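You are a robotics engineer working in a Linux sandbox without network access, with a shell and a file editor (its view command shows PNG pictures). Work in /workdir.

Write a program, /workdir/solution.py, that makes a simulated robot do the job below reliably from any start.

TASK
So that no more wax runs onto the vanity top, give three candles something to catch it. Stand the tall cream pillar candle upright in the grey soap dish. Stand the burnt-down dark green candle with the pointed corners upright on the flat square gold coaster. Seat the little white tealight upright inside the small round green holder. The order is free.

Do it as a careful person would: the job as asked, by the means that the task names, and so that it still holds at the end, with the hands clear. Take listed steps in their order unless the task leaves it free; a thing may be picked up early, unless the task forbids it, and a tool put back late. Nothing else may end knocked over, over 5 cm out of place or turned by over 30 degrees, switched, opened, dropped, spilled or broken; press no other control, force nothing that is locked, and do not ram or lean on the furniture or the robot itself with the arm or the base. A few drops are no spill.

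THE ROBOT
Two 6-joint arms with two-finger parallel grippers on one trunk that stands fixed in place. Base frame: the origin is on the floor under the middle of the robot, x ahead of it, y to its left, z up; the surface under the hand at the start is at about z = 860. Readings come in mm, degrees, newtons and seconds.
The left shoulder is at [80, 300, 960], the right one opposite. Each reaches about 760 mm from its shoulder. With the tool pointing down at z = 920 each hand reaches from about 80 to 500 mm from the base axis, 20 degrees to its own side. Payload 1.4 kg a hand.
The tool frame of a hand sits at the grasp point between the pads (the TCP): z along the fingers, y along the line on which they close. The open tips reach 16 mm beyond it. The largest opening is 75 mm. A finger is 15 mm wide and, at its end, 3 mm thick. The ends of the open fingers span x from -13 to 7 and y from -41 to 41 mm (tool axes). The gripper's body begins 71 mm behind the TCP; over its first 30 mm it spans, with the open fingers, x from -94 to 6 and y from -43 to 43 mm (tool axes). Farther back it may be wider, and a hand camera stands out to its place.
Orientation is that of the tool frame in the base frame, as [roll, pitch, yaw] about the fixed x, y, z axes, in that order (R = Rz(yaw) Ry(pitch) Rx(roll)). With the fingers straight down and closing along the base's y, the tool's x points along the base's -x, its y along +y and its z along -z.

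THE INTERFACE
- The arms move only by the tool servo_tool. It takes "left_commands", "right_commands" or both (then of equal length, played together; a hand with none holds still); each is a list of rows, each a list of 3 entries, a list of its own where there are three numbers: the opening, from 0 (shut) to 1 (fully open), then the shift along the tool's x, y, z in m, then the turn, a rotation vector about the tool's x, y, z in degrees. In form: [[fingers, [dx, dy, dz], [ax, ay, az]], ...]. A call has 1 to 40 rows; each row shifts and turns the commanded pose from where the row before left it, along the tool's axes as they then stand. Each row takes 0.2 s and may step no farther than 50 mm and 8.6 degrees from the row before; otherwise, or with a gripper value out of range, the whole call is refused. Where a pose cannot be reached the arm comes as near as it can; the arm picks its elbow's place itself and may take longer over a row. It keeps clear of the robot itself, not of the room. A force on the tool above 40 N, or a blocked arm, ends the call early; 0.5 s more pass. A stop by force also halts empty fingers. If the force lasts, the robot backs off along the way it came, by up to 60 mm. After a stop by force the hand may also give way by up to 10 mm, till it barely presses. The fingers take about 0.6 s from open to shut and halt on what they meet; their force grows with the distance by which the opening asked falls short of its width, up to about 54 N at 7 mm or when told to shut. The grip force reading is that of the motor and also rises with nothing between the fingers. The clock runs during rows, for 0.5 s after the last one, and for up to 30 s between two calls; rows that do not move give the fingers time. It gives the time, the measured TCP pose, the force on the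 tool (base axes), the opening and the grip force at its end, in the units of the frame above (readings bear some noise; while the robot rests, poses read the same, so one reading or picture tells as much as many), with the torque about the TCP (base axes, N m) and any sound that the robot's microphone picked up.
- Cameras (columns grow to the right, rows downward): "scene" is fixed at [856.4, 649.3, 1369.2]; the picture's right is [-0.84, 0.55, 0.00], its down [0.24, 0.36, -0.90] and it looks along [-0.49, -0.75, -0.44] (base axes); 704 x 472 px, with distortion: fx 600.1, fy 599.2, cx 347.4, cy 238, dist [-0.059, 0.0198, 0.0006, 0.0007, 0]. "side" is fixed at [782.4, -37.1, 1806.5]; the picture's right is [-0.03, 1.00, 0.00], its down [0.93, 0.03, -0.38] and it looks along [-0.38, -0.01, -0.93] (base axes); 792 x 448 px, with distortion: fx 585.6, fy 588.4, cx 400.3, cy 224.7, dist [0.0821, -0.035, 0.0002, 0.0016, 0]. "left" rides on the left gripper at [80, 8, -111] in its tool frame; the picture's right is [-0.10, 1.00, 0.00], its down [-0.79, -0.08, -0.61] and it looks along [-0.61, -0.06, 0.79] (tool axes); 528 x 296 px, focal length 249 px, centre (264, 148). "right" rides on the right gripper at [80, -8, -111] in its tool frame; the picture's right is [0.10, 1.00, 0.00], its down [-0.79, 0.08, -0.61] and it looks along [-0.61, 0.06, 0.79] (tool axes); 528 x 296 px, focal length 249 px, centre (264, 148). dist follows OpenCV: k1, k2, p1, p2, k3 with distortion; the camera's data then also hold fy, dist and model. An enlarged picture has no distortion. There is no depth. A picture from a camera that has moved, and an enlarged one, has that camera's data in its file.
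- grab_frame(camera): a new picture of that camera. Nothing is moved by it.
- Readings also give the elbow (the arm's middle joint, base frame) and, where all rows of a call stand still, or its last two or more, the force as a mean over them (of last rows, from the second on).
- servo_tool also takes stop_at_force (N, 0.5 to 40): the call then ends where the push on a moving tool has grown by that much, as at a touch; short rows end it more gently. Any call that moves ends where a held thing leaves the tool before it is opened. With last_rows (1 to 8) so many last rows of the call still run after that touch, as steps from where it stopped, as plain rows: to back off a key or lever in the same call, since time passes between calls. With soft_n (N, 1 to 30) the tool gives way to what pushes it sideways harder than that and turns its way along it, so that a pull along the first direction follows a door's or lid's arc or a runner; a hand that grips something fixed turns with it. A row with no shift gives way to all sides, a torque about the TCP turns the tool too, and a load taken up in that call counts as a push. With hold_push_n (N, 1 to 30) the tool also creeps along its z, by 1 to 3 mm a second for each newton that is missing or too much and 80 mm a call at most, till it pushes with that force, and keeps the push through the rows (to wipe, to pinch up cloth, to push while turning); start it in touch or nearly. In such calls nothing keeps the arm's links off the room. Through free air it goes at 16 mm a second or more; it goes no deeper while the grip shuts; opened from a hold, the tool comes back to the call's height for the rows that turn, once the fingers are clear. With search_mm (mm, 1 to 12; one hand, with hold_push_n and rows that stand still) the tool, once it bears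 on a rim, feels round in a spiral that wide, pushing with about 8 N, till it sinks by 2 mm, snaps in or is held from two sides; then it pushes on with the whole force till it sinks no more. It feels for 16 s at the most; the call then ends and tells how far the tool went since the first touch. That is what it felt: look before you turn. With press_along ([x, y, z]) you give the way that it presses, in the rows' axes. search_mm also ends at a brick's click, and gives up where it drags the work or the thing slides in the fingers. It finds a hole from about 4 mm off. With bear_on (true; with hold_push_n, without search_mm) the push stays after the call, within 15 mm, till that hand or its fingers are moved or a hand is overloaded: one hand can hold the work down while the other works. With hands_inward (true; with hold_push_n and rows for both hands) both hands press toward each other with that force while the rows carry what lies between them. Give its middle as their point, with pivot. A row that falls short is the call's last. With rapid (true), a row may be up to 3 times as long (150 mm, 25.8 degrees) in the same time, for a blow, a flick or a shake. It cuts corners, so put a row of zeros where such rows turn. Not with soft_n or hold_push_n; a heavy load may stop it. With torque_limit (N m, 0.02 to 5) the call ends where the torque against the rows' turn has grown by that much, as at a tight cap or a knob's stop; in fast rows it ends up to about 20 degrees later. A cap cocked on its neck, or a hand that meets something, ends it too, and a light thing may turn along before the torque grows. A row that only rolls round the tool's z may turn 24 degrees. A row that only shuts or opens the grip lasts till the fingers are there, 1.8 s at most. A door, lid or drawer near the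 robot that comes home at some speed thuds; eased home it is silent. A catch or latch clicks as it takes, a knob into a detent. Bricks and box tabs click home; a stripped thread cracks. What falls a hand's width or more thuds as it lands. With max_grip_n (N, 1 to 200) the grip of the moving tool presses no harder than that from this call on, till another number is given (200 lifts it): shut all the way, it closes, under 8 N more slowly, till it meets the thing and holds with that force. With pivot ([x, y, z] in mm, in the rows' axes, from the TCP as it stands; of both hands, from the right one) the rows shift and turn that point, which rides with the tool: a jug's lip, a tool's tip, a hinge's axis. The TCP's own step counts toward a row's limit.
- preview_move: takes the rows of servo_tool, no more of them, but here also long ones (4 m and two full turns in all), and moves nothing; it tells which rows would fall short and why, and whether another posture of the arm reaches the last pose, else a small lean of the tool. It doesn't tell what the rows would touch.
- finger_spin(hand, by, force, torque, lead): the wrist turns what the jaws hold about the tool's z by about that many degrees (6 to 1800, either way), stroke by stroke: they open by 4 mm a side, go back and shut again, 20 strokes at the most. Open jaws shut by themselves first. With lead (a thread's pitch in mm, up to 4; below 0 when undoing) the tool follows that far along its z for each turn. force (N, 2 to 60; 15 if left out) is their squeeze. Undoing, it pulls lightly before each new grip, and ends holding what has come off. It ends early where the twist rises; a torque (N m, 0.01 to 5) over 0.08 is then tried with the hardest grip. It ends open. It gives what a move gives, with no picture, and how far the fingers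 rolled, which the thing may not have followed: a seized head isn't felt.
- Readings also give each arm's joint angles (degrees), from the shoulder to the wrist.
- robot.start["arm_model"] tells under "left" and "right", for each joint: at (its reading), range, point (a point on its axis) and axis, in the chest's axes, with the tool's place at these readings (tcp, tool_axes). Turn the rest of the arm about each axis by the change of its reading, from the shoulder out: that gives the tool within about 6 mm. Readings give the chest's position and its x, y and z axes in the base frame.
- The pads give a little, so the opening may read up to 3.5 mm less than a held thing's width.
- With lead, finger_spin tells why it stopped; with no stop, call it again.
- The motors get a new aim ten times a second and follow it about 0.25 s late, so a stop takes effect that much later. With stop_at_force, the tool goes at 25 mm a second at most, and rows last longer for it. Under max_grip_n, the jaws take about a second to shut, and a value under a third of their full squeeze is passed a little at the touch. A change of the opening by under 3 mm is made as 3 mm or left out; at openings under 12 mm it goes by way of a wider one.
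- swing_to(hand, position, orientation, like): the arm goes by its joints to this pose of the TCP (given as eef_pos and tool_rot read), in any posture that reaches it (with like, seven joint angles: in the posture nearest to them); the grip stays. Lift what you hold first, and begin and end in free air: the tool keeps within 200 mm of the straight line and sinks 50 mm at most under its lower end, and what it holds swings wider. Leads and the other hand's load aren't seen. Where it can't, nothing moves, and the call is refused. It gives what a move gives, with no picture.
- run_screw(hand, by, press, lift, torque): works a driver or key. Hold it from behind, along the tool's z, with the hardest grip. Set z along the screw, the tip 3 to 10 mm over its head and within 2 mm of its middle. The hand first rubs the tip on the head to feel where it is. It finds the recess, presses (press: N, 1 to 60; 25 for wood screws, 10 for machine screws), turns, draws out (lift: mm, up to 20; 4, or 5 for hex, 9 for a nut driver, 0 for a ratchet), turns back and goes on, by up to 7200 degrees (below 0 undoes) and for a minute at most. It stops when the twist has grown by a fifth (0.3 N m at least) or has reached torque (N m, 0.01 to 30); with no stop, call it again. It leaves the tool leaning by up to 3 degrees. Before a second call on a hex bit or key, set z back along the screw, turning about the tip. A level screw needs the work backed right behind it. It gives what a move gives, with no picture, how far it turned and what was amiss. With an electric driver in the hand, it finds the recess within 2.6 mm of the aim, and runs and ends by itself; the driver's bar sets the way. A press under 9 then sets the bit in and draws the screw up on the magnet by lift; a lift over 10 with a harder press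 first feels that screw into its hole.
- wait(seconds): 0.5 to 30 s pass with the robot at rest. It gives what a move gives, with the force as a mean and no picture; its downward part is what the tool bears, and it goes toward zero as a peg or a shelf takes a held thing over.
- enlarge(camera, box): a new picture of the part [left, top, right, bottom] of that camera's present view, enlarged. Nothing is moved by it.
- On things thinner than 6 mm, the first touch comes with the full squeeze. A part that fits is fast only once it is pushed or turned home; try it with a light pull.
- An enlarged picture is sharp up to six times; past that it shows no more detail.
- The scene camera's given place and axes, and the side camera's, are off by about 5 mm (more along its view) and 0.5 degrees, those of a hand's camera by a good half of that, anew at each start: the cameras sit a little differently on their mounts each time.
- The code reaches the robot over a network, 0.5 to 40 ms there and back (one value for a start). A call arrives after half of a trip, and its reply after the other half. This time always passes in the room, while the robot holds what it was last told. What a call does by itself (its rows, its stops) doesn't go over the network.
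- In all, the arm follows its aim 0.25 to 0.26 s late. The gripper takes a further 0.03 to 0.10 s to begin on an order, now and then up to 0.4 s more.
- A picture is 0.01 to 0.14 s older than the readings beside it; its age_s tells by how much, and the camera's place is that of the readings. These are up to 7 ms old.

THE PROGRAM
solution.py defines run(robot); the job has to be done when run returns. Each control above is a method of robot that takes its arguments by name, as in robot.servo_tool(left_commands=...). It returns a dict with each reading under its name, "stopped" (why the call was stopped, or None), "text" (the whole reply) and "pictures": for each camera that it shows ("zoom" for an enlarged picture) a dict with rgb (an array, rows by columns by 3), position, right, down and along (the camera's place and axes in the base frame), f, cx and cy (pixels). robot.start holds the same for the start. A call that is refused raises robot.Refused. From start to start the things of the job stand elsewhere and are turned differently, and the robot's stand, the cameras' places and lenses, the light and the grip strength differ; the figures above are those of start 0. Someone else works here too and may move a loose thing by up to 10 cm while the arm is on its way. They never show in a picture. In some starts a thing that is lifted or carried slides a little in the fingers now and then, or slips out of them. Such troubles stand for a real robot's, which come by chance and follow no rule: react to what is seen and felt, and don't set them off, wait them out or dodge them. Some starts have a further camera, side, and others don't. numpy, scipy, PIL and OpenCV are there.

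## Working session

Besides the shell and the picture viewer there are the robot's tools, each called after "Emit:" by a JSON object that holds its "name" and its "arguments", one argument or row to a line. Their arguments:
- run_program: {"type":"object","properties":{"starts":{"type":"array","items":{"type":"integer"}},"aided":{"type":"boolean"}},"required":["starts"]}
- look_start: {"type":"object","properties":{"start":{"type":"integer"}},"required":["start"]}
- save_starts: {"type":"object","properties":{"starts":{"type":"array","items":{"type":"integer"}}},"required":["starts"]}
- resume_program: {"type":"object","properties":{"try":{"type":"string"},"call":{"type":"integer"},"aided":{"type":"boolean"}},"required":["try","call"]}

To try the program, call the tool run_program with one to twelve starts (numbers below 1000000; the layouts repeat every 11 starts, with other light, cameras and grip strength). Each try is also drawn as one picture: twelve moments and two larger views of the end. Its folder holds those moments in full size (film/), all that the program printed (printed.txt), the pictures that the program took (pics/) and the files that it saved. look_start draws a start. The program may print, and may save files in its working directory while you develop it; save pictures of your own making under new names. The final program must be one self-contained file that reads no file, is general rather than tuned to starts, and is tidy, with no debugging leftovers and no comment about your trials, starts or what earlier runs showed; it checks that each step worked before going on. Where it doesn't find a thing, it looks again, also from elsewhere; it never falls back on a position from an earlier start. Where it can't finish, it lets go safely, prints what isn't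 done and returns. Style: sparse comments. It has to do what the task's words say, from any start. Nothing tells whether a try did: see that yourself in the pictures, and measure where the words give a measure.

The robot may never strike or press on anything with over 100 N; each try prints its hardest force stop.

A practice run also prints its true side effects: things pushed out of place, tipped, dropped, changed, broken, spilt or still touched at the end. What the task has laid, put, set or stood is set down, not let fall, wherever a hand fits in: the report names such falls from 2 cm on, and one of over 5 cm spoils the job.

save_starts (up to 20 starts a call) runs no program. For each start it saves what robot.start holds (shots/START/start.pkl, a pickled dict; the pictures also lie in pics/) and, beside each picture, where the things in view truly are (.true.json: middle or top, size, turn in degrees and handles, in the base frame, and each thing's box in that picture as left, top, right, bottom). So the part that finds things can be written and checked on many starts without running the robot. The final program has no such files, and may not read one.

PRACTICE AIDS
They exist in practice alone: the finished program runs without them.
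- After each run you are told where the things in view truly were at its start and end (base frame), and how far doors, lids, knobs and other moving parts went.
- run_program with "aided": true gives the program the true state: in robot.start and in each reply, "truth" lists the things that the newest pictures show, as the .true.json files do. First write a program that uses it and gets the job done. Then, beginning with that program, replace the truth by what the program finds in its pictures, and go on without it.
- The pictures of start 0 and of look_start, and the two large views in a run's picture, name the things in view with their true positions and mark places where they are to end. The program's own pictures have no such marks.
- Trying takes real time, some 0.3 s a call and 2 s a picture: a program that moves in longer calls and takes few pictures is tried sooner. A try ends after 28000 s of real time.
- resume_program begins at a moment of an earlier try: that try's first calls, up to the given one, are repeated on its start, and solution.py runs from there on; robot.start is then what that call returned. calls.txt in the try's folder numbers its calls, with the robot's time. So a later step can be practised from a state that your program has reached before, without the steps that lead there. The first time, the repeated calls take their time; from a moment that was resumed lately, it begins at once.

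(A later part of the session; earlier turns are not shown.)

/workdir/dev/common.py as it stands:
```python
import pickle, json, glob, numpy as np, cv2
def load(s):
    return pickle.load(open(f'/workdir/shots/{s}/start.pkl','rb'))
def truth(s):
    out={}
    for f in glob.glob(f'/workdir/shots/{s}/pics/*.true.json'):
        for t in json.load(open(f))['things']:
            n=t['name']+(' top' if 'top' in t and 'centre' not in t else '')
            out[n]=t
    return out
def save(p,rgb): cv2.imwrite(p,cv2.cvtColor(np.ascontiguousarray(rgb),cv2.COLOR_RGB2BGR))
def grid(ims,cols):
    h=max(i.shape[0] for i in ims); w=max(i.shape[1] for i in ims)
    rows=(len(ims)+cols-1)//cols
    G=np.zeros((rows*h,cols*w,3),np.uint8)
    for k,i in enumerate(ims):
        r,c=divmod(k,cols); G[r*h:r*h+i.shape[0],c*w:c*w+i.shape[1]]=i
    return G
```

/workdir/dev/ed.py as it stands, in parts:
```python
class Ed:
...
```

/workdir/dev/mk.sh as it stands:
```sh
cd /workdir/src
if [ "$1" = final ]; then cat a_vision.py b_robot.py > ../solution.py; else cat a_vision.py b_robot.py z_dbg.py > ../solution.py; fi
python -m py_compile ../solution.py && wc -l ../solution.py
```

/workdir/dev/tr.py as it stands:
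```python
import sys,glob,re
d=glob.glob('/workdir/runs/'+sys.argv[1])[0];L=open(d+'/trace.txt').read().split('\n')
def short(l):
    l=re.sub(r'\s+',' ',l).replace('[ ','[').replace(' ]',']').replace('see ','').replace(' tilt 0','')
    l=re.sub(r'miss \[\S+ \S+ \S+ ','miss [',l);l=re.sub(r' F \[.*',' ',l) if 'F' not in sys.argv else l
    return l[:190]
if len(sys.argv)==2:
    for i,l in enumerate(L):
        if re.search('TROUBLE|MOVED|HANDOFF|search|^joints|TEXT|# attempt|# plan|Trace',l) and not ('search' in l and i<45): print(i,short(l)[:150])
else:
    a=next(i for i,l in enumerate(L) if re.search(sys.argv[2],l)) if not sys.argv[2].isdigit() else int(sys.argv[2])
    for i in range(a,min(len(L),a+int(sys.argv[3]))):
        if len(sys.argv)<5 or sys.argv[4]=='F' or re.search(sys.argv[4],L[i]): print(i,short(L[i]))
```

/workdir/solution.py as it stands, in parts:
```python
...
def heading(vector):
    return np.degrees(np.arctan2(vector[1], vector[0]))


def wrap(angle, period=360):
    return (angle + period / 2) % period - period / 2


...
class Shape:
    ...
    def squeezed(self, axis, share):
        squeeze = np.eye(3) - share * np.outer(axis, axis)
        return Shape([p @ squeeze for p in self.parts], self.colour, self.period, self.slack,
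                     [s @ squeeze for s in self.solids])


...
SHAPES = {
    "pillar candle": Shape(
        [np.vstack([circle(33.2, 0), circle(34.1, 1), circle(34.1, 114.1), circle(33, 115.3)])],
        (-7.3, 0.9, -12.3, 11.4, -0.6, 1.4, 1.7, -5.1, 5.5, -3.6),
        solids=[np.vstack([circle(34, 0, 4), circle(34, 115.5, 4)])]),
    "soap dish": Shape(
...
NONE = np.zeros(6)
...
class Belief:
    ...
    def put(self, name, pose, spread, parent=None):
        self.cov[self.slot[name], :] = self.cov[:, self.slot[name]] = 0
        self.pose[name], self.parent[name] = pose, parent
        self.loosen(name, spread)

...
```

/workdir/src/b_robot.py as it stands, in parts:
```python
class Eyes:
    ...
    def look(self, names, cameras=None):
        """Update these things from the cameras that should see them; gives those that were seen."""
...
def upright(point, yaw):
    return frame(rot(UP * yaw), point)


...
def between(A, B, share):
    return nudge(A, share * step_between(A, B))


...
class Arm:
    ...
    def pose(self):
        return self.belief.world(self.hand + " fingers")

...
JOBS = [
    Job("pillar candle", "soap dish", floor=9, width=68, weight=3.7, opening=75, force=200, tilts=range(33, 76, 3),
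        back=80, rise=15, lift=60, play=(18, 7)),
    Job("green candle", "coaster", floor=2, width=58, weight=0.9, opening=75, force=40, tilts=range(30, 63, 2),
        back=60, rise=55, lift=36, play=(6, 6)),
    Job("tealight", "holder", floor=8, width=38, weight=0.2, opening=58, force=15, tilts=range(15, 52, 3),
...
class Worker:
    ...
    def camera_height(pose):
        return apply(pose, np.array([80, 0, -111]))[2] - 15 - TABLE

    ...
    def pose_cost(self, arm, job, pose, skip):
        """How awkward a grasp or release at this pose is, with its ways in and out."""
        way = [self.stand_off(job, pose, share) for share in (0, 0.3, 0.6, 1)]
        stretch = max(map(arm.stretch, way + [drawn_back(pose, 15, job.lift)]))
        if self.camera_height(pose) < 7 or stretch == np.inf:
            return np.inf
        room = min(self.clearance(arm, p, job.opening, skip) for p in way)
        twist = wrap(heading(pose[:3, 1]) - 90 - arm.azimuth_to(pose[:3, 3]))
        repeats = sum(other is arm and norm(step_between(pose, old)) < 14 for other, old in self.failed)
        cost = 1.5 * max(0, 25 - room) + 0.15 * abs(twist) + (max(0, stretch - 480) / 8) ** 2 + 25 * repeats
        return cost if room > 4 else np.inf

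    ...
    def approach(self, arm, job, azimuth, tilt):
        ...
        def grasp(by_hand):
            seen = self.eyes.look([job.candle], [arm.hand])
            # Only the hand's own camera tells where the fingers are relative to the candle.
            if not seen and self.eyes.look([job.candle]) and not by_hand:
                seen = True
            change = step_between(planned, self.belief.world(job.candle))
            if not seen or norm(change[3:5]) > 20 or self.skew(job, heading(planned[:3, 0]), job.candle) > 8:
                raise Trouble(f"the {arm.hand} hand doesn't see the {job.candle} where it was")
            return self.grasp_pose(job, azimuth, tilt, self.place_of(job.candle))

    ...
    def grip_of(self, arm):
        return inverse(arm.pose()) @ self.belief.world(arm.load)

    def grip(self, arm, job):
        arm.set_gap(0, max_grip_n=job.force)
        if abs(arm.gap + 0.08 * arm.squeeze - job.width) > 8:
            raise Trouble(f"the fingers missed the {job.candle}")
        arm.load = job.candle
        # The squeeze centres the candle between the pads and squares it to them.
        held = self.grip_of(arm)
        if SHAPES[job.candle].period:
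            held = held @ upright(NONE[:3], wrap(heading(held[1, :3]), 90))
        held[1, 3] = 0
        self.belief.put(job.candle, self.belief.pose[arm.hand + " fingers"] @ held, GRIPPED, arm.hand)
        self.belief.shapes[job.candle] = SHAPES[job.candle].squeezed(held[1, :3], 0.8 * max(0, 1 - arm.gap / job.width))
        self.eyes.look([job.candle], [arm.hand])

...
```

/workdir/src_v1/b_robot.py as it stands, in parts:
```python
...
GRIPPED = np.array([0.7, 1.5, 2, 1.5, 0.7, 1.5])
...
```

```bash
cd /workdir/dev; python tr.py 017_start56 | head -40; python tr.py 017_start56 "# grip right green" 26
```

```text
30 # attempt pillar candle
31 # plan left -22.47877881987671 72
42  t23 c18 green left q0.66 c0.79 k0.1 FAIL HANDOFF [600. -28.2 860.] yaw-1 lean0.1 d0.0 err [-0. 3.8 -0.] 
153 # attempt green candle
154 # plan right -0.1922322017553313 62
186 # TROUBLE the coaster is out of this grip's reach
218 # attempt green candle
220 # plan right 0.006740656516448951 62
238  t113 c154 green right q0.72 c0.98 k0.9 ok HANDOFF [587.6 -31.5 860.] yaw-1 lean0.0 d0.0 err [-2.4 3.5 -0.] H [-1.9 2.1 -1.5 -3.1 1.3 2.8]
252  t118 c165 green right q0.71 c1.00 k0.8 ok MOVED [570.6 -33.4 882.3] yaw-2 lean6.9 d9.2 err [-8.5 3.1 -1.] H [-1.1 2.1 -1.6 -1.8 0.9 2.9]
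253 # TROUBLE the coaster is out of this grip's reach
284 # attempt tealight
285 # plan right 28.23434500825398 36
394 # attempt green candle
396 # plan right 0.16446398219891023 62
429  t204 c268 green right q0.72 c1.00 k0.9 ok MOVED [561.1 -34.7 882.3] yaw-2 lean6.2 d8.0 err [-9.5 3.8 -0.9] H [-1.1 1.2 -1.3 -1.4 1.3 2.9]
430 # TROUBLE the coaster is out of this grip's reach
461 # attempt green candle
463 # plan right 0.4348957641313298 62
495  t231 c308 green right q0.74 c1.00 k0.8 ok MOVED [551.6 -37.3 880.8] yaw-2 lean6.6 d8.3 err [-8.8 3.2 -0.5] H [-1.4 0.9 -1.3 -1.2 0. 2.4]
496 # TROUBLE the coaster is out of this grip's reach
531 # attempt green candle
533 # plan right 0.7812160621979238 62
552  t254 c337 green right q0.82 c1.00 k0.9 ok HANDOFF [558.6 -38.1 860.] yaw-0 lean0.1 d0.0 err [-4.5 3. -0.] H [-2.1 0.2 -1.8 0.5 0.5 -0.4]
558  t256 c342 green right q0.72 c1.00 k0.8 ok MOVED [547.6 -38.2 859.2] yaw-1 lean5.3 d10.8 err [-13.4 2.9 -0.9] H [-2.1 0.2 -1.9 -0.1 1.3 -0.4]
565 # TROUBLE the coaster is out of this grip's reach
596 # attempt green candle
598 # plan right 1.1340271827225692 62
607  t278 c366 tealig right q0.76 c0.75 k0.9 ok HANDOFF [486.8 101.6 868.6] yaw17 lean0.4 d0.1 err [-5.3 2.7 1.1] H [1.6 3.2 -4.7 -6.1 16.3 9.5]
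608  t279 c366 green right q0.81 c0.63 k0.9 ok HANDOFF [549.8 -38.6 860.] yaw-1 lean0.0 d0.1 err [-5.2 3.4 -0.] H [0.3 3.3 -3.5 -5.2 2.9 2.2]
632  t287 c387 green right q0.72 c1.00 k0.8 ok MOVED [532.8 -40.6 882.] yaw-2 lean7.0 d7.7 err [-10.3 4.2 -1.2] H [-0.7 2. -1.5 -0.5 1.3 1.]
633 # TROUBLE the coaster is out of this grip's reach
668 joints left [0.1 0.1 0.3 0.2 0.9 -0.2]
669 joints right [0.6 -0.4 0.4 0.3 -0.2 -0.6]
177 # grip right green candle
178  c119 150s mv r n1 at [572.2 -27.5 900.7] miss [0.5 0.5 -0.3] sag [0.1 -0.3 -0.2] gap 53.7 35.4 
179  t88 c120 green right q0.68 c1.00 k0.8 ok [594. -28. 860.4] yaw-0 lean1.3 d3.6 err [-5.8 4.3 0.3] H [-1.4 0.4 -1.4 -0.4 2.9 1.9]
180 # lift right green candle
181  c121 153s mv r n5 at [567.4 -28.2 910.] miss [0.2 -0.8 -2.4] sag [-0.7 -0.1 -1.] gap 53.7 35.2 
182  c122 155s mv r n3 at [562.1 -26.7 925.4] miss [-0.1 0.6 1.1] sag [-0.6 -0.1 -1.1] gap 53.7 34.7 
183  t89 c123 coaste scene q1.00 c1.00 k0.9 ok [538.2 -167.5 859.9] yaw0 lean0.2 d0.2 err [-1.8 2.5 -0.1] 
184  t90 c123 green scene q0.64 c0.91 k0.8 ok [587.6 -28.2 883.4] yaw-2 lean2.9 d4.3 err [-2.7 5.3 -0.7] 
185  t91 c124 green right q0.64 c1.00 k0.8 ok [587.1 -28.5 883.1] yaw-2 lean2.4 d0.3 err [-3.1 4.4 -0.9] H [-1.1 0.3 -1. -0.5 2. 4.8]
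186 # TROUBLE the coaster is out of this grip's reach
187 # set_aside right green candle [599. -27.6 860.]
188 # lower right [587.1 -28.5 859.]
189  c125 160s mv r n6 at [565.1 -28.4 921.6] miss [0.6 -0.9 2.7] sag [-0.3 -0.3 -0.9] gap 53.7 34.5 
190  c126 161s mv r n1 at [564.5 -27.3 917.1] miss [-0. 0.2 0.5] sag [-0.2 -0.3 -0.9] gap 53.7 35.2 
191  c127 162s mv r n3 at [564.9 -28.1 911.4] miss [0.4 -0.6 -0.7] sag [-0.3 -0.3 -0.8] gap 53.7 35.2 
192  c128 164s mv r n2 at [564.8 -27.5 907.3] miss [0.3 0. 0.9] sag [-0.3 -0.1 -1.1] gap 53.7 35.3 
193  c129 165s mv r n2 at [564.6 -27.5 903.7] miss [0.1 0. 1.4] sag [-0.3 0.2 -1.6] gap 53.7 35.5 
194  c130 166s mv r n2 at [563.8 -27.9 899.2] miss [-0.8 -0.4 0.5] sag [-0.1 0. -1.6] gap 53.7 35.1 
195 # let_go right green candle
196 # withdraw right green candle
197  c131 168s mv r n1 at [565.9 -26.4 901.1] miss [1.4 1.1 2.4] sag [-0. -0.3 0.] gap 74.8 0.1 
198  c132 170s mv r n7 at [566.4 -27. 911.3] miss [0.5 -0.6 -1.8] sag [-0.1 -0.4 0.1] gap 74.8 0.1 
199  c133 172s mv r n3 at [548.6 -26.4 932.8] miss [2.4 0.1 2.6] sag [-0. -0.5 0.9] gap 74.8 0.0 
200  c134 173s mv r n3 at [525. -27.9 948.8] miss [-1.1 -1.8 -0.4] sag [0.1 -0.6 0.5] gap 74.8 0.0 
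201  c135 175s mv r n3 at [507. -24.7 972.2] miss [1.1 0.9 4.1] sag [0.2 -0.3 0.4] gap 74.8 0.1 
202  t92 c136 green right q0.93 c0.53 k0.8 ok [590.3 -28.8 859.8] yaw-1 lean0.7 d4.0 err [0. 6.5 -0.2] H [-1.1 0.4 -1. -0.1 1.4 4.3]
```

View /workdir/runs/017_start59/film.png

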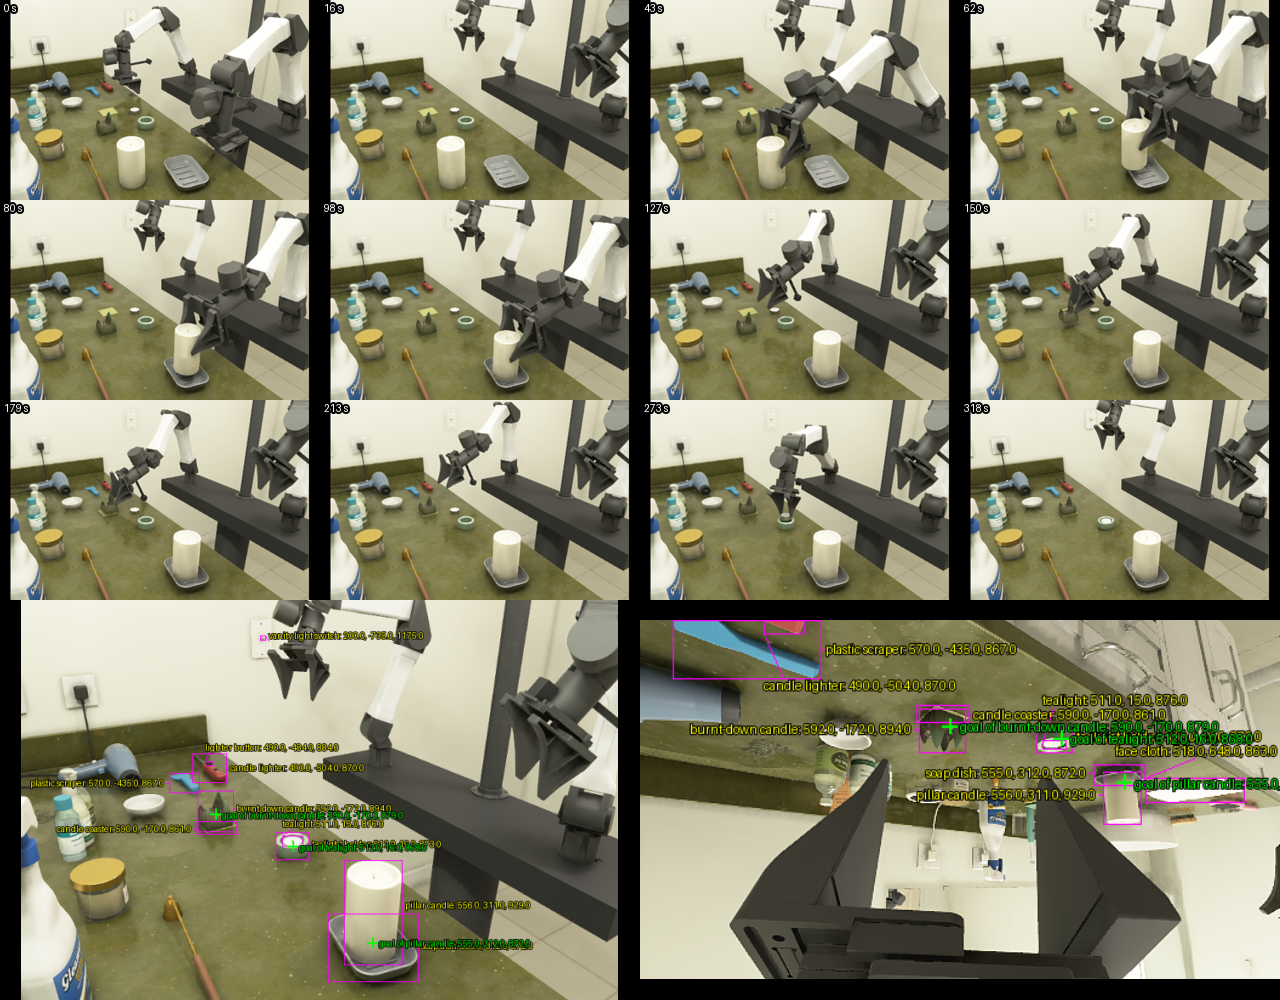

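```bash
cd /workdir/runs; for r in 017_start56 017_start55 017_start64 017_start59; do echo == $r; grep -A8 "# grip .* green" $r/trace.txt | grep -E "see green|grip|gap" | cut -c1-190 | head -14; done
```

```text
== 017_start56
# grip right green candle
  c119 150s mv r n1 at [572.2 -27.5 900.7] miss [-0.1 -0.2 -0.   0.5  0.5 -0.3] sag [ 0.1 -0.3 -0.2] gap 53.7 35.4 F [2.2, 1.8, -0.2]
   t88 c120 see green  right q0.68 c1.00 k0.8 ok  [594.  -28.  860.4] yaw-0 lean1.3 d3.6 err [-5.8  4.3  0.3] tilt 0 H [-1.4  0.4 -1.4 -0.4  2.9  1.9]
  c121 153s mv r n5 at [567.4 -28.2 910. ] miss [-0.2  0.4  0.1  0.2 -0.8 -2.4] sag [-0.7 -0.1 -1. ] gap 53.7 35.2 F [2.9, 1.7, -3.5]
  c122 155s mv r n3 at [562.1 -26.7 925.4] miss [-0.  -0.   0.  -0.1  0.6  1.1] sag [-0.6 -0.1 -1.1] gap 53.7 34.7 F [4.1, 2.4, -1.9]
   t90 c123 see green  scene q0.64 c0.91 k0.8 ok  [587.6 -28.2 883.4] yaw-2 lean2.9 d4.3 err [-2.7  5.3 -0.7] tilt 0 
   t91 c124 see green  right q0.64 c1.00 k0.8 ok  [587.1 -28.5 883.1] yaw-2 lean2.4 d0.3 err [-3.1  4.4 -0.9] tilt 0 H [-1.1  0.3 -1.  -0.5  2.   4.8]
# grip right green candle
  c160 217s mv r n1 at [560.3 -31.1 900.6] miss [-0.3 -0.1  0.2 -1.3  0.3 -0.4] sag [ 0.1 -0.4 -0.1] gap 54.1 34.0 F [-2.3, -1.3, 1.1]
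   t115 c161 see green  right q0.70 c0.94 k0.8 ok  [586.5 -30.7 861.1] yaw0 lean2.4 d1.8 err [-4.3  4.3  1. ] tilt 0 H [-1.6  1.9 -1.8 -1.8  1.6  1.8]
  c162 220s mv r n7 at [556.  -31.5 912.2] miss [ 0.  -0.  -0.   0.9 -0.4  0.1] sag [-0.5 -0.1 -0.8] gap 54.1 34.1 F [2.2, 1.4, -3.0]
  c163 222s mv r n3 at [551.6 -31.1 925.2] miss [ 0.2 -0.3  0.   1.6  0.   1.1] sag [-0.5 -0.1 -0.6] gap 54.1 34.2 F [3.0, 2.7, -2.5]
   t117 c164 see green  scene q0.65 c0.92 k0.8 ok  [580.  -32.2 883.8] yaw-2 lean2.3 d3.4 err [-3.2  4.6  0.8] tilt 0 
   t118 c165 see green  right q0.71 c1.00 k0.8 ok MOVED [570.6 -33.4 882.3] yaw-2 lean6.9 d9.2 err [-8.5  3.1 -1. ] tilt 0 H [-1.1  2.1 -1.6 -1.8  0.9  2.9]
== 017_start55
# grip right green candle
  c183 229s mv r n1 at [ 567.4 -163.7  900.4] miss [-0.   0.2  0.1  0.1  0.1 -0.5] sag [-0.4  0.3 -0.4] gap 54.4 31.9 F [-0.2, 0.4, -0.3]
   t161 c184 see green  right q0.75 c1.00 k0.9 ok  [ 590.5 -165.9  860.8] yaw-4 lean1.3 d2.3 err [-6.3  0.5  0.8] tilt 0 H [-1.   0.8  1.7 -0.2  2.4 -0.9]
  c185 232s mv r n4 at [ 562.6 -163.1  912.9] miss [-0.1 -0.1  0.   0.8  0.3  0.5] sag [-0.5 -0.1 -0.9] gap 54.4 32.8 F [3.0, 1.0, -2.7]
  c186 234s mv r n3 at [ 557.5 -161.8  926.6] miss [ 0.2 -0.3 -0.1  0.8  1.2  2.2] sag [-0.4  0.  -0.9] gap 54.4 32.1 F [2.8, 0.1, -2.9]
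   t163 c187 see green  scene q0.59 c0.92 k0.7 ok  [ 582.9 -164.8  886.4] yaw-6 lean3.2 d1.9 err [-2.8  1.9  0.4] tilt 0 
   t164 c188 see green  side  q0.81 c0.90 k0.8 ok  [ 583.7 -165.   886.6] yaw-6 lean2.7 d0.8 err [-2.5  0.7  0.6] tilt 0 
# grip right green candle
  c292 373s mv r n1 at [ 560.5 -164.5  902.3] miss [ 0.3 -0.2  0.1  1.7  0.4  1.4] sag [ 0.  -0.5 -0.2] gap 53.5 32.2 F [-3.8, -0.3, -0.1]
   t281 c293 see green  right q0.72 c1.00 k0.9 ok MOVED [ 574.7 -167.4  858.5] yaw-5 lean5.7 d9.4 err [-10.1   0.5  -1.7] tilt 0 H [-0.7  0.1  1.1  0.1  2.9 -1.9]
  c294 376s mv r n6 at [ 555.8 -164.4  914.6] miss [-0.2 -0.1 -0.3  0.9 -0.3  0.6] sag [-0.5 -0.  -1. ] gap 53.5 32.2 F [5.3, 0.8, -3.3]
  c295 378s mv r n3 at [ 551.7 -161.9  927.6] miss [ 0.7 -0.6  0.2  1.8  1.9  1.5] sag [-0.5 -0.1 -0.4] gap 53.5 32.3 F [3.4, 0.7, -1.6]
   t283 c296 see green  scene q0.58 c0.92 k0.8 FAIL HANDOFF [ 567.  -164.3  884.1] yaw-5 lean5.2 d0.0 err [-10.1   2.2  -1. ] tilt 1 
   t284 c297 see green  side  q0.78 c0.93 k0.8 ok HANDOFF [ 576.1 -164.7  883.2] yaw-6 lean6.0 d9.2 err [-0.8  1.  -1.9] tilt 1 
== 017_start64
# grip left green candle
  c131 155s mv l n1 at [617.4  20.9 901.4] miss [-0.1  0.2 -0.1  0.4  0.5  0.3] sag [ 0.1  0.1 -0.3] gap 53.9 33.7 F [-0.6, 0.8, 0.3]
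   t79 c132 see green  left  q0.72 c1.00 k0.8 ok  [638.8  22.  860.5] yaw3 lean1.4 d4.4 err [-11.5   3.2   0.5] tilt 0 H [-2.   1.2  2.6  8.1  6.7  5.3]
  c133 158s mv l n6 at [612.1  23.  906.8] miss [ 0.4  0.7 -0.2 -0.1  2.5 -5.2] sag [-0.8 -0.2 -1.1] gap 53.9 33.7 F [1.2, -0.4, -2.9]
  c134 160s mv l n4 at [608.1  19.9 920.5] miss [ 0.4  0.   0.2  0.9 -0.2 -3.5] sag [-1.2 -0.1 -1. ] gap 53.9 33.0 F [2.6, -0.3, -3.1]
   t80 c135 see green  scene q0.77 c0.92 k0.7 ok  [633.3  21.9 878. ] yaw2 lean0.9 d4.8 err [-7.5  5.4  1. ] tilt 1 
   t82 c136 see green  left  q0.77 c1.00 k0.7 ok  [632.7  21.6 877. ] yaw1 lean0.6 d0.4 err [-7.9  4.6 -1. ] tilt 1 H [-1.6  1.1  2.5  8.8  8.3 10.2]
# grip left green candle
  c177 227s mv l n1 at [608.3  18.1 901.7] miss [ 0.3  0.  -0.1  0.7  0.3  0.7] sag [ 0.  -0.  -0.5] gap 53.9 33.0 F [-1.2, -0.6, 2.0]
   t104 c178 see green  left  q0.78 c1.00 k0.8 ok  [629.6  19.2 860.6] yaw3 lean1.8 d4.1 err [-11.4   3.2   0.5] tilt 0 H [-1.9  2.1  3.3  7.6  5.6  5.5]
  c179 230s mv l n6 at [602.7  18.7 910.2] miss [ 0.2  0.2  0.1 -0.1  1.  -2.1] sag [-0.6 -0.3 -0.8] gap 53.9 33.4 F [5.6, -3.3, -1.4]
  c180 232s mv l n3 at [598.4  17.4 919.9] miss [ 0.4  0.3 -0.1  0.6  0.  -4.4] sag [-1.  -0.2 -0.9] gap 53.9 33.5 F [1.0, 0.1, -2.5]
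   t105 c181 see green  scene q0.77 c0.92 k0.8 ok  [623.8  19.7 876.6] yaw2 lean1.2 d5.3 err [-6.8  4.3  0.6] tilt 1 
   t107 c182 see green  left  q0.76 c1.00 k0.8 ok  [623.7  20.1 875.7] yaw1 lean1.2 d0.5 err [-6.7  3.7 -0.3] tilt 1 H [-1.5  2.1  3.1  8.3  7.7  9.9]
== 017_start59
# grip right green candle
  c123 139s mv r n1 at [622.9 -30.7 902.2] miss [0.1 0.  0.  1.2 0.3 1.3] sag [ 0.2 -0.   0.2] gap 53.7 34.2 F [2.2, 1.6, -0.3]
   t120 c124 see green  right q0.78 c1.00 k0.8 ok  [644.5 -29.7 861. ] yaw2 lean1.1 d3.2 err [-6.3  2.7  1. ] tilt 0 H [-2.   3.2  0.7 11.7 -6.3  7.4]
  c125 142s mv r n5 at [618.  -30.7 913. ] miss [-0.2  0.  -0.1  0.7 -0.  -0.7] sag [-0.7 -0.1 -0.9] gap 53.7 34.4 F [5.2, 3.0, -1.7]
  c126 144s mv r n3 at [614.7 -28.8 927.1] miss [ 0.1 -0.5  0.2  2.3  2.1  1.4] sag [-0.9  0.2 -0.6] gap 53.7 34.2 F [5.6, 3.0, -2.4]
   t121 c127 see green  scene q0.79 c0.93 k0.7 ok  [642.2 -28.4 886.2] yaw2 lean1.7 d5.0 err [-1.   6.5  2.1] tilt 0 
   t122 c128 see green  side  q0.58 c0.95 k0.7 ok  [641.4 -30.3 885.1] yaw1 lean1.0 d2.2 err [-1.5  4.3  1.1] tilt 0 
```

```bash
cd /workdir/runs; for r in 014_* 015_* ; do grep -B3 -A2 "# grip .* green" $r/trace.txt | grep -E "see green| mv .* n1 at.* gap 5" | cut -c1-150 | tail -3 | awk -v r=$r '/see/{printf "%s %s ", $6, $0~/MOVED/?"M":""; match($0,/lean[0-9.]+ d[0-9.]+/); printf "%s | ", substr($0,RSTART,RLENGTH)} /gap/{match($0,/gap [0-9.]+ [0-9.]+/); printf "%s | ", substr($0,RSTART,RLENGTH)} END{print r}'; grep -A3 "# attempt green" $r/trace.txt | grep "# plan" | head -1; done 2>&1 | paste - - | cut -c1-170
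```

```text
gap 59.4 32.2 | q0.88  lean0.8 d1.3 | 014_start33	# plan right 0.7422718464136953 36
q0.91  lean0.1 d0.1 | gap 59.3 35.3 | q0.90  lean0.5 d1.1 | 014_start34	# plan right -0.1895733720528483 42
q0.63  lean0.0 d0.2 | gap 58.3 36.0 | q0.68  lean2.3 d1.4 | 014_start35	# plan right 0.6180624718392629 46
q0.84  lean0.1 d0.2 | gap 59.7 33.9 | q0.78  lean1.3 d2.8 | 014_start36	# plan right 9.734429165245633 40
q0.77  lean0.1 d0.5 | gap 57.1 33.9 | q0.79  lean1.3 d1.7 | 014_start37	# plan right 6.787436090153147 48
q0.85 M lean1.4 d13.3 | 014_start38	# plan right 2.4967636867821845 36
q0.85  lean0.2 d0.0 | gap 59.5 35.1 | q0.92  lean0.5 d1.0 | 014_start39	# plan right 2.718252334741816 38
q0.88  lean0.1 d0.5 | gap 59.7 35.9 | q0.79  lean0.4 d0.6 | 014_start40	# plan right 2.337064489959239 42
q0.90  lean0.2 d0.6 | gap 59.7 32.8 | q0.90  lean0.4 d1.1 | 014_start41	# plan right 0.22791981697126573 36
q0.83  lean0.2 d0.4 | gap 59.8 31.9 | q0.81 M lean2.5 d2.5 | 014_start42	# plan left 4.403483813078655 54
q0.85  lean0.1 d0.3 | q0.79  lean1.1 d2.0 | 014_start43	# plan right 3.874216907421385 44
gap 58.7 34.4 | q0.87  lean0.4 d1.3 | 015_start34	# plan right 2.703907462189928 38
gap 59.0 36.5 | q0.80  lean0.5 d0.6 | 015_start35	# plan right 0.6237660525916944 46
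q0.92  lean0.0 d0.2 | q0.87  lean0.3 d5.6 | 015_start44	# plan right -1.581627560340511 36
gap 59.4 34.8 | q0.90  lean0.7 d0.7 | 015_start45	# plan right 2.570259763822328 36
q0.94  lean0.2 d0.9 | gap 59.1 37.2 | q0.84  lean0.4 d1.6 | 015_start46	# plan right 0.6640144256395324 46
gap 59.7 34.6 | q0.80  lean0.7 d2.1 | 015_start47	# plan right 10.14752159347432 44
q0.82  lean0.2 d0.5 | gap 59.8 33.0 | q0.81  lean0.7 d2.7 | 015_start48	# plan right 9.359444372481072 46
q0.82 M lean0.6 d10.0 | 015_start49	# plan right 2.48995696964397 36
q0.86  lean0.1 d0.1 | gap 59.3 34.8 | q0.88  lean0.5 d0.7 | 015_start50	# plan right 2.909679305016436 38
015_start51	# plan right -0.6746315126974629 42
```

```bash
cd /workdir/dev; python tiles.py 017_start56 86 87 88 90 91 114 115 118; cat tiles.py | head -20
```

```text
import sys,pickle,glob
from common import *
d=glob.glob('/workdir/runs/'+sys.argv[1]+'*')[0] if not sys.argv[1].startswith('/') else sys.argv[1]
T=pickle.load(open(d+'/tiles.pkl','rb'));idx=[]
for a in sys.argv[2:]:
    if '-' in a: x,y=map(int,a.split('-'));idx+=range(x,y+1)
    else: idx.append(int(a))
save('/tmp/a.png',grid([cv2.imdecode(T[i],1) for i in idx if i<len(T)],8))
```

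View /tmp/a.png

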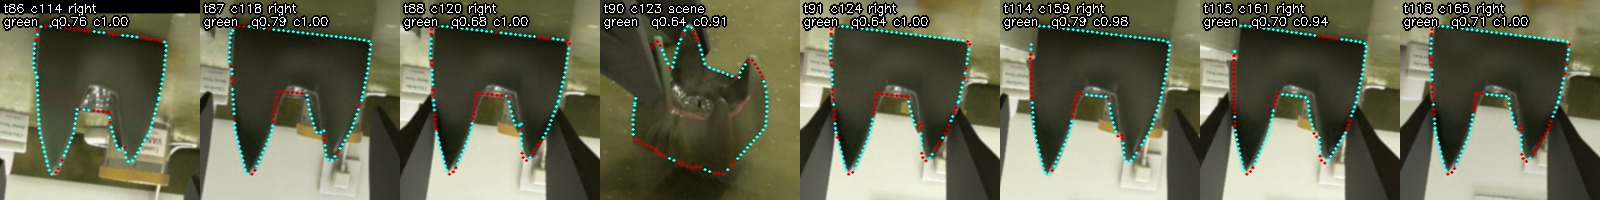

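```bash
cd /workdir/dev; python - <<'EOF'
from ed import Ed
r=Ed('b_robot.py')
r.between("        # The squeeze centres the candle between the pads and squares it to them.","        self.eyes.look([job.candle], [arm.hand])\n\n    @staticmethod\n    def holds",
'''        # The squeeze centres the candle between the pads; it squares a square one to them and flattens a round one.
        held, shape = self.grip_of(arm), SHAPES[job.candle]
        if shape.period:
            held = held @ upright(NONE[:3], wrap(heading(held[1, :3]), 90))
        else:
            self.belief.shapes[job.candle] = shape.squeezed(held[1, :3], 0.8 * max(0, 1 - arm.gap / job.width))
        held[1, 3] = 0
        self.belief.put(job.candle, self.belief.pose[arm.hand + " fingers"] @ held, GRIPPED, arm.hand)
''')
r("if self.camera_height(pose) < 7 or stretch == np.inf:","if self.camera_height(pose) < (2 if arm.load else 7) or stretch == np.inf:")
EOF
cat ed.py; grep -n -A16 "def grip(self" ../src/b_robot.py; bash mk.sh;  cat >> ../solution.py <<'EOF'
JOBS[0]=JOBS[0]._replace(tilts=[75]); JOBS[1]=JOBS[1]._replace(tilts=[62])
EOF
```

```text
class Ed:
    def __init__(s,f): s.f='/workdir/src/'+f;s.s=open(s.f).read()
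    def __call__(s,a,b):
        assert s.s.count(a)==1,(s.s.count(a),a)
        s.s=s.s.replace(a,b);open(s.f,'w').write(s.s)
    def between(s,a,b,new):
        assert s.s.count(a)==1,(s.s.count(a),a)
        i=s.s.index(a);j=s.s.index(b,i+len(a)) if b else len(s.s)
        s.s=s.s[:i]+new+s.s[j:];open(s.f,'w').write(s.s)
509:    def grip(self, arm, job):
510-        arm.set_gap(0, max_grip_n=job.force)
511-        if abs(arm.gap + 0.08 * arm.squeeze - job.width) > 8:
512-            raise Trouble(f"the fingers missed the {job.candle}")
513-        arm.load = job.candle
514-        # The squeeze centres the candle between the pads; it squares a square one to them and flattens a round one.
515-        held, shape = self.grip_of(arm), SHAPES[job.candle]
516-        if shape.period:
517-            held = held @ upright(NONE[:3], wrap(heading(held[1, :3]), 90))
518-        else:
519-            self.belief.shapes[job.candle] = shape.squeezed(held[1, :3], 0.8 * max(0, 1 - arm.gap / job.width))
520-        held[1, 3] = 0
521-        self.belief.put(job.candle, self.belief.pose[arm.hand + " fingers"] @ held, GRIPPED, arm.hand)
522-        self.eyes.look([job.candle], [arm.hand])
523-
524-    @staticmethod
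525-    def holds(arm, job):
1304 ../solution.py
```

Emit:
{"name": "run_program", "arguments": {
  "starts": [55,64,56],
  "aided": true
}}

```text
start 55: the program ran to its end; ended at 363 s after 271 calls; force stops 0; side effects: none; picture: runs/018_start55/film.png
truly, at the start (base frame, mm): pillar candle middle [652.0, 69.0, 919.0], turned 171.0 degrees; soap dish middle [525.0, 165.0, 872.0], turned 53.0 degrees; burnt-down candle middle [650.0, -132.0, 892.0], turned -90.0 degrees; candle coaster middle [590.0, -270.0, 861.0], turned -90.0 degrees; tealight middle [470.0, -287.0, 868.0], turned 102.0 degrees; tealight holder top [552.0, -81.0, 868.0], turned 137.0 degrees; lighter safety slide middle [490.0, -534.0, 882.0], slid to 0.0 (shut 0.0, open 10.0); tealight holder middle [552.0, -81.0, 873.0], turned 137.0 degrees; candle lighter middle [490.0, -604.0, 870.0], turned -90.0 degrees; face cloth middle [518.0, 548.0, 863.0], its own corners [[425.0, 645.0, 863.0], [419.0, 461.0, 864.0], [605.0, 454.0, 863.0], [610.0, 638.0, 863.0]], 100% lying open; plastic scraper middle [570.0, -535.0, 867.0], turned -90.0 degrees; lighter button middle [490.0, -584.0, 884.0], slid to -0.0 (shut 0.0, open 5.0); small dish middle [705.0, -395.0, 875.0], turned -90.0 degrees; corner cabinet drawer middle [700.0, -555.0, 737.0], slid to 0.0 (shut 0.0, open 615.0); candle snuffer middle [763.0, 90.0, 877.0], turned 88.0 degrees; sponge middle [830.0, 250.0, 876.0]
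truly, at the end (base frame, mm): pillar candle middle [525.0, 166.0, 929.0], turned -174.0 degrees; soap dish middle [525.0, 165.0, 872.0], turned 53.0 degrees; burnt-down candle middle [592.0, -270.0, 894.0], turned -103.0 degrees; candle coaster middle [590.0, -270.0, 861.0], turned -90.0 degrees; tealight middle [552.0, -81.0, 876.0], turned 125.0 degrees; tealight holder top [552.0, -81.0, 868.0], turned 137.0 degrees; lighter safety slide middle [490.0, -534.0, 882.0], slid to 0.0 (shut 0.0, open 10.0); candle lighter middle [490.0, -604.0, 870.0], turned -90.0 degrees; lighter button middle [490.0, -584.0, 884.0], slid to -0.0 (shut 0.0, open 5.0); face cloth middle [518.0, 548.0, 863.0], its own corners [[425.0, 645.0, 863.0], [419.0, 461.0, 864.0], [605.0, 454.0, 863.0], [610.0, 638.0, 863.0]], 100% lying open; plastic scraper middle [570.0, -535.0, 867.0], turned -90.0 degrees; tealight holder middle [552.0, -81.0, 873.0], turned 137.0 degrees
truly, parts that move: lighter safety slide slides from 0 (shut) to 10 (open) mm: 0 at the start, 0 to 0 on the way, 0 at the end; lighter button slides from 0 (shut) to 5 (open) mm: -0 at the start, -0 to -0 on the way, -0 at the end; corner cabinet drawer slides from 0 (shut) to 615 (open) mm: 0 at the start, 0 to 0 on the way, 0 at the end; top vanity drawer slides from 0 (shut) to 615 (open) mm: 0 at the start, 0 to 0 on the way, 0 at the end; second vanity drawer slides from 0 (shut) to 615 (open) mm: 0 at the start, 0 to 0 on the way, 0 at the end; candle warmer switch slides from 0 (shut) to 17 (open) mm: 0 at the start, 0 to 0 on the way, 0 at the end; spray bottle trigger turns from 0 (shut) to 20 (open) degrees: -0 at the start, -0 to -0 on the way, -0 at the end; toothbrush button slides from 0 (shut) to 2 (open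) mm: -0 at the start, -0 to -0 on the way, -0 at the end
Done: the pillar candle onto the soap dish
Done: the green candle onto the coaster
Done: the tealight onto the holder
calls 271 pics 137 clock 358.8 cpu 157

start 64: the program ran to its end; ended at 451 s after 344 calls; force stops 0; side effects: none; picture: runs/018_start64/film.png
truly, at the start (base frame, mm): pillar candle middle [635.0, 230.0, 919.0], turned -42.0 degrees; soap dish middle [605.0, 390.0, 872.0], turned 50.0 degrees; burnt-down candle middle [650.0, 18.0, 892.0], turned -90.0 degrees; candle coaster middle [590.0, -120.0, 861.0], turned -90.0 degrees; tealight middle [454.0, -150.0, 868.0], turned 84.0 degrees; tealight holder top [494.0, 91.0, 868.0], turned 134.0 degrees; candle lighter middle [490.0, -454.0, 870.0], turned -90.0 degrees; lighter button middle [490.0, -434.0, 884.0], slid to -0.0 (shut 0.0, open 5.0); plastic scraper middle [570.0, -385.0, 867.0], turned -90.0 degrees; tealight holder middle [494.0, 91.0, 873.0], turned 134.0 degrees; small dish middle [705.0, -245.0, 875.0], turned -90.0 degrees; corner cabinet drawer middle [700.0, -405.0, 737.0], slid to 0.0 (shut 0.0, open 615.0); candle snuffer middle [763.0, 240.0, 877.0], turned 88.0 degrees; top vanity drawer middle [701.0, 130.0, 742.0], slid to 0.0 (shut 0.0, open 615.0); hair dryer middle [766.0, -489.0, 883.0], turned -90.0 degrees; cool shot button middle [751.0, -508.0, 887.0], slid to -0.0 (shut 0.0, open 4.0)
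truly, at the end (base frame, mm): pillar candle middle [605.0, 390.0, 929.0], turned -26.0 degrees; soap dish middle [605.0, 390.0, 872.0], turned 50.0 degrees; burnt-down candle middle [591.0, -120.0, 894.0], turned -89.0 degrees; candle coaster middle [590.0, -120.0, 861.0], turned -90.0 degrees; tealight middle [493.0, 89.0, 876.0], turned 102.0 degrees; tealight holder top [494.0, 90.0, 868.0], turned 134.0 degrees; lighter safety slide middle [490.0, -384.0, 882.0], slid to 0.0 (shut 0.0, open 10.0); lighter button middle [490.0, -434.0, 884.0], slid to -0.0 (shut 0.0, open 5.0); candle lighter middle [490.0, -454.0, 870.0], turned -90.0 degrees; plastic scraper middle [570.0, -385.0, 867.0], turned -90.0 degrees; tealight holder middle [494.0, 90.0, 873.0], turned 134.0 degrees; vanity light switch middle [200.0, -685.0, 1175.0], turned to 25.0 degrees (shut -25.0, open 25.0)
truly, parts that move: lighter button slides from 0 (shut) to 5 (open) mm: -0 at the start, -0 to -0 on the way, -0 at the end; corner cabinet drawer slides from 0 (shut) to 615 (open) mm: 0 at the start, 0 to 0 on the way, 0 at the end; top vanity drawer slides from 0 (shut) to 615 (open) mm: 0 at the start, 0 to 0 on the way, 0 at the end; cool shot button slides from 0 (shut) to 4 (open) mm: -0 at the start, -0 to -0 on the way, -0 at the end; hair dryer switch slides from 0 (shut) to 28 (open) mm: 0 at the start, 0 to 0 on the way, 0 at the end; vanity light switch turns from -25 (shut) to 25 (open) degrees: 25 at the start, 25 to 25 on the way, 25 at the end; lighter safety slide slides from 0 (shut) to 10 (open) mm: 0 at the start, 0 to 0 on the way, 0 at the end; spray bottle trigger turns from 0 (shut) to 20 (open) degrees: -0 at the start, -0 to -0 on the way, -0 at the end
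side camera dropped
Hitch: the left arm stopped: stopped in row 4 (left hand): the held thing left the tool; the commanded pose is now the measured one
Hitch: the left arm stopped: stopped in row 5 (left hand): the held thing left the tool; the commanded pose is now the measured one
Hitch: the right hand doesn't see the tealight where it was
Done: the pillar candle onto the soap dish
Done: the green candle onto the coaster
Done: the tealight onto the holder
calls 344 pics 135 clock 448.4 cpu 125

start 56: the program ran to its end; ended at 433 s after 306 calls; force stops 0; side effects: scrap dish was pushed out of place; picture: runs/018_start56/film.png
truly, at the start (base frame, mm): pillar candle middle [586.0, 113.0, 919.0], turned -100.0 degrees; soap dish middle [543.0, 306.0, 872.0], turned 87.0 degrees; burnt-down candle middle [600.0, -32.0, 892.0], turned -90.0 degrees; candle coaster middle [540.0, -170.0, 861.0], turned -90.0 degrees; tealight middle [500.0, -69.0, 868.0], turned 107.0 degrees; tealight holder top [493.0, 98.0, 868.0], turned -11.0 degrees; lighter safety slide middle [440.0, -434.0, 882.0], slid to 0.0 (shut 0.0, open 10.0); candle lighter middle [440.0, -504.0, 870.0], turned -90.0 degrees; plastic scraper middle [520.0, -435.0, 867.0], turned -90.0 degrees; tealight holder middle [493.0, 98.0, 873.0], turned -11.0 degrees; small dish middle [655.0, -295.0, 875.0], turned -90.0 degrees; candle snuffer middle [713.0, 190.0, 877.0], turned 88.0 degrees; face cloth middle [468.0, 648.0, 863.0], its own corners [[375.0, 745.0, 863.0], [369.0, 561.0, 864.0], [555.0, 554.0, 863.0], [560.0, 738.0, 863.0]], 100% lying open; top vanity drawer middle [651.0, 80.0, 742.0], slid to 0.0 (shut 0.0, open 615.0); hair dryer middle [716.0, -539.0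, 883.0], turned -90.0 degrees; sponge middle [780.0, 350.0, 876.0]
truly, at the end (base frame, mm): pillar candle middle [542.0, 305.0, 929.0], turned -137.0 degrees; soap dish middle [543.0, 306.0, 872.0], turned 87.0 degrees; burnt-down candle middle [540.0, -170.0, 894.0], turned -179.0 degrees; candle coaster middle [540.0, -170.0, 861.0], turned -90.0 degrees; tealight middle [494.0, 100.0, 876.0], turned 138.0 degrees; tealight holder top [493.0, 98.0, 868.0], turned -10.0 degrees; candle lighter middle [440.0, -504.0, 870.0], turned -90.0 degrees; plastic scraper middle [520.0, -435.0, 867.0], turned -90.0 degrees; tealight holder middle [493.0, 98.0, 873.0], turned -10.0 degrees; face cloth middle [468.0, 648.0, 863.0], its own corners [[375.0, 745.0, 863.0], [369.0, 561.0, 864.0], [555.0, 554.0, 863.0], [560.0, 738.0, 863.0]], 100% lying open
truly, parts that move: lighter safety slide slides from 0 (shut) to 10 (open) mm: 0 at the start, 0 to 0 on the way, 0 at the end; top vanity drawer slides from 0 (shut) to 615 (open) mm: 0 at the start, 0 to 0 on the way, 0 at the end; corner cabinet drawer slides from 0 (shut) to 615 (open) mm: 0 at the start, 0 to 0 on the way, 0 at the end; second vanity drawer slides from 0 (shut) to 615 (open) mm: 0 at the start, 0 to 0 on the way, 0 at the end; soap pump slides from 0 (shut) to 9 (open) mm: -0 at the start, -0 to -0 on the way, -0 at the end; floss lid turns from 0 (shut) to 120 (open) degrees: -0 at the start, -0 to -0 on the way, -0 at the end; candle warmer switch slides from 0 (shut) to 17 (open) mm: 0 at the start, 0 to 0 on the way, 0 at the end; spray bottle trigger turns from 0 (shut) to 20 (open) degrees: -0 at the start, -0 to -0 on the way, -0 at the end
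side camera dropped
Hitch: the left hand doesn't see the pillar candle where it was
Hitch: the left hand doesn't see the pillar candle where it was
Hitch: the right hand doesn't see the green candle where it was
Done: the pillar candle onto the soap dish
Done: the green candle onto the coaster
Done: the tealight onto the holder
calls 306 pics 132 clock 428.6 cpu 151
```

```bash
cd /workdir/dev; python tr.py 018_start56 | cut -c1-200 | head -50; echo; python tr.py 018_start64 | cut -c1-200 | head -50
```

```text
30 # attempt pillar candle
31 # plan left -22.45012823720884 75
46 # TROUBLE the left hand doesn't the pillar candle where it was
69 # attempt pillar candle
70 # plan left -37.455070651777675 75
82  t46 c37 coaste left q0.80 c0.65 k0.9 ok MOVED [596. -123. 859.9] yaw5 lean0.2 d71.4 err [56. 47. -0.1] H [-0.1 0.7 1. 0.3 1. -4.2]
87 # TROUBLE the left hand doesn't the pillar candle where it was
102  t54 c52 coaste scene q1.00 c1.00 k1.0 ok MOVED [540.7 -168.2 859.8] yaw0 lean0.2 d71.5 err [0.7 1.8 -0.2] 
109 # attempt green candle
110 # plan right -0.2546079173570135 62
114  t61 c54 green scene q0.65 c1.00 k0.9 FAIL MOVED [599.7 -28. 860.] yaw-1 lean0.1 d0.0 err [-46.4 51. -0.] 
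119  t66 c55 green right q0.91 c0.73 k0.9 ok MOVED [643.9 -83.2 860.] yaw-9 lean0.1 d70.7 err [-9.2 2.8 -0.] H [-0.3 0.5 -0.3 0.3 1.4 -1.5]
123 # TROUBLE the right hand doesn't the green candle where it was
143 # attempt green candle
144 # plan right 74.07665187148417 62
153  t83 c69 holder right q0.81 c1.00 k0.9 ok HANDOFF [492. 100.4 859.9] yaw-0 lean0.1 d0.0 err [-1. 2.4 -0.1] H [0.5 0.2 -2.2 -11.8 3.6 -6.6]
156  t85 c71 green right q0.80 c0.58 k0.9 ok HANDOFF [652.8 -83.2 859.9] yaw-6 lean0.2 d0.0 err [-0.2 2.9 -0.1] H [1.6 0.9 -1.3 -8.3 4.6 -2.8]
212  t100 c121 green scene q0.79 c0.93 k0.8 ok MOVED [537.8 -168.3 885.7] yaw-83 lean7.0 d2.4 err [0.7 -0.5 2.5] tilt 6 
250 # attempt tealight
251 # plan left -40.02697024519189 30
350 # attempt pillar candle
351 # plan left 40.46081576670704 75
501 joints left [-0.2 0.5 -0.4 0.4 -0.5 -0.5]
502 joints right [-0.5 -0.2 0.2 0.4 -1.2 -1.3]

30 # attempt pillar candle
31 # plan left -6.4566103093338505 75
41  t22 c18 green left q0.66 c0.72 k0.5 FAIL HANDOFF [644.2 24.2 860.] yaw-0 lean0.1 d0.0 err [-5.9 6.2 -0.] 
58  t27 c34 pillar left q0.66 c0.53 k0.7 FAIL MOVED [629.8 235.6 858.6] yaw-0 lean0.3 d0.0 err [-5.2 3.2 -0.9] 
71  t33 c44 pillar left q0.79 c0.53 k0.8 FAIL MOVED [613.4 279.6 899.5] yaw4 lean0.8 d0.0 err [-4.9 7.1 -1.] tilt 1 
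74  t35 c47 pillar left q0.85 c0.56 k0.9 ok MOVED [608.7 318. 885.5] yaw8 lean1.7 d23.1 err [-5.8 7.3 2.] tilt 2 H [-0.6 1.4 0.2 8.2 5.2 1.3]
158 # attempt green candle
159 # plan left 4.568530938426452 62
188  TEXT ["left joints allow a turn about the tool's z of: [140.0, -90.0]", 'stopped in row 4 (left hand): the held thing left the tool; the commanded po
189 # TROUBLE the left arm stopped: stopped in row 4 (left hand): the held thing left the tool; the commanded pose is now the measured one
212 # attempt green candle
213 # plan left 3.8621242412369057 62
242  TEXT ["left joints allow a turn about the tool's z of: [140.0, -90.0]", 'stopped in row 5 (left hand): the held thing left the tool; the commanded po
243 # TROUBLE the left arm stopped: stopped in row 5 (left hand): the held thing left the tool; the commanded pose is now the measured one
265 # attempt tealight
266 # plan right 21.202311801017835 33
286  t124 c185 tealig right q1.00 c0.51 k1.0 ok MOVED [447.4 -84.3 860.2] yaw4 lean0.2 d64.0 err [-2.6 1.7 0.7] H [-0.6 0. 2.5 4.9 4.5 -4.]
287 # TROUBLE the right hand doesn't the tealight where it was
310 # attempt tealight
311 # plan left -44.7854277910272 24
429 # attempt green candle
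431 # plan right 0.032863959739678705 62
488  t225 c310 coaste right q0.67 c1.00 k0.2 ok HANDOFF [587.6 -118.1 859.6] yaw0 lean0.1 d0.0 err [-2.4 1.9 -0.4] H [-0.7 0.3 1.4 1.7 -0.3 1.7]
491  t226 c313 green scene q0.75 c0.87 k0.7 ok HANDOFF [581.2 -115.9 869.2] yaw2 lean0.3 d7.1 err [-2.8 3.9 1.2] tilt 2 
520  t240 c334 coaste right q0.71 c0.65 k0.1 FAIL HANDOFF [587.6 -117.8 859.6] yaw-0 lean0.2 d0.0 err [-2.4 2.2 -0.4] 
554 joints left [-0.6 0.5 -0.7 2.1 -0.8 -0.1]
555 joints right [-0.2 -0.2 0.4 0.2 -1.2 1.6]
```

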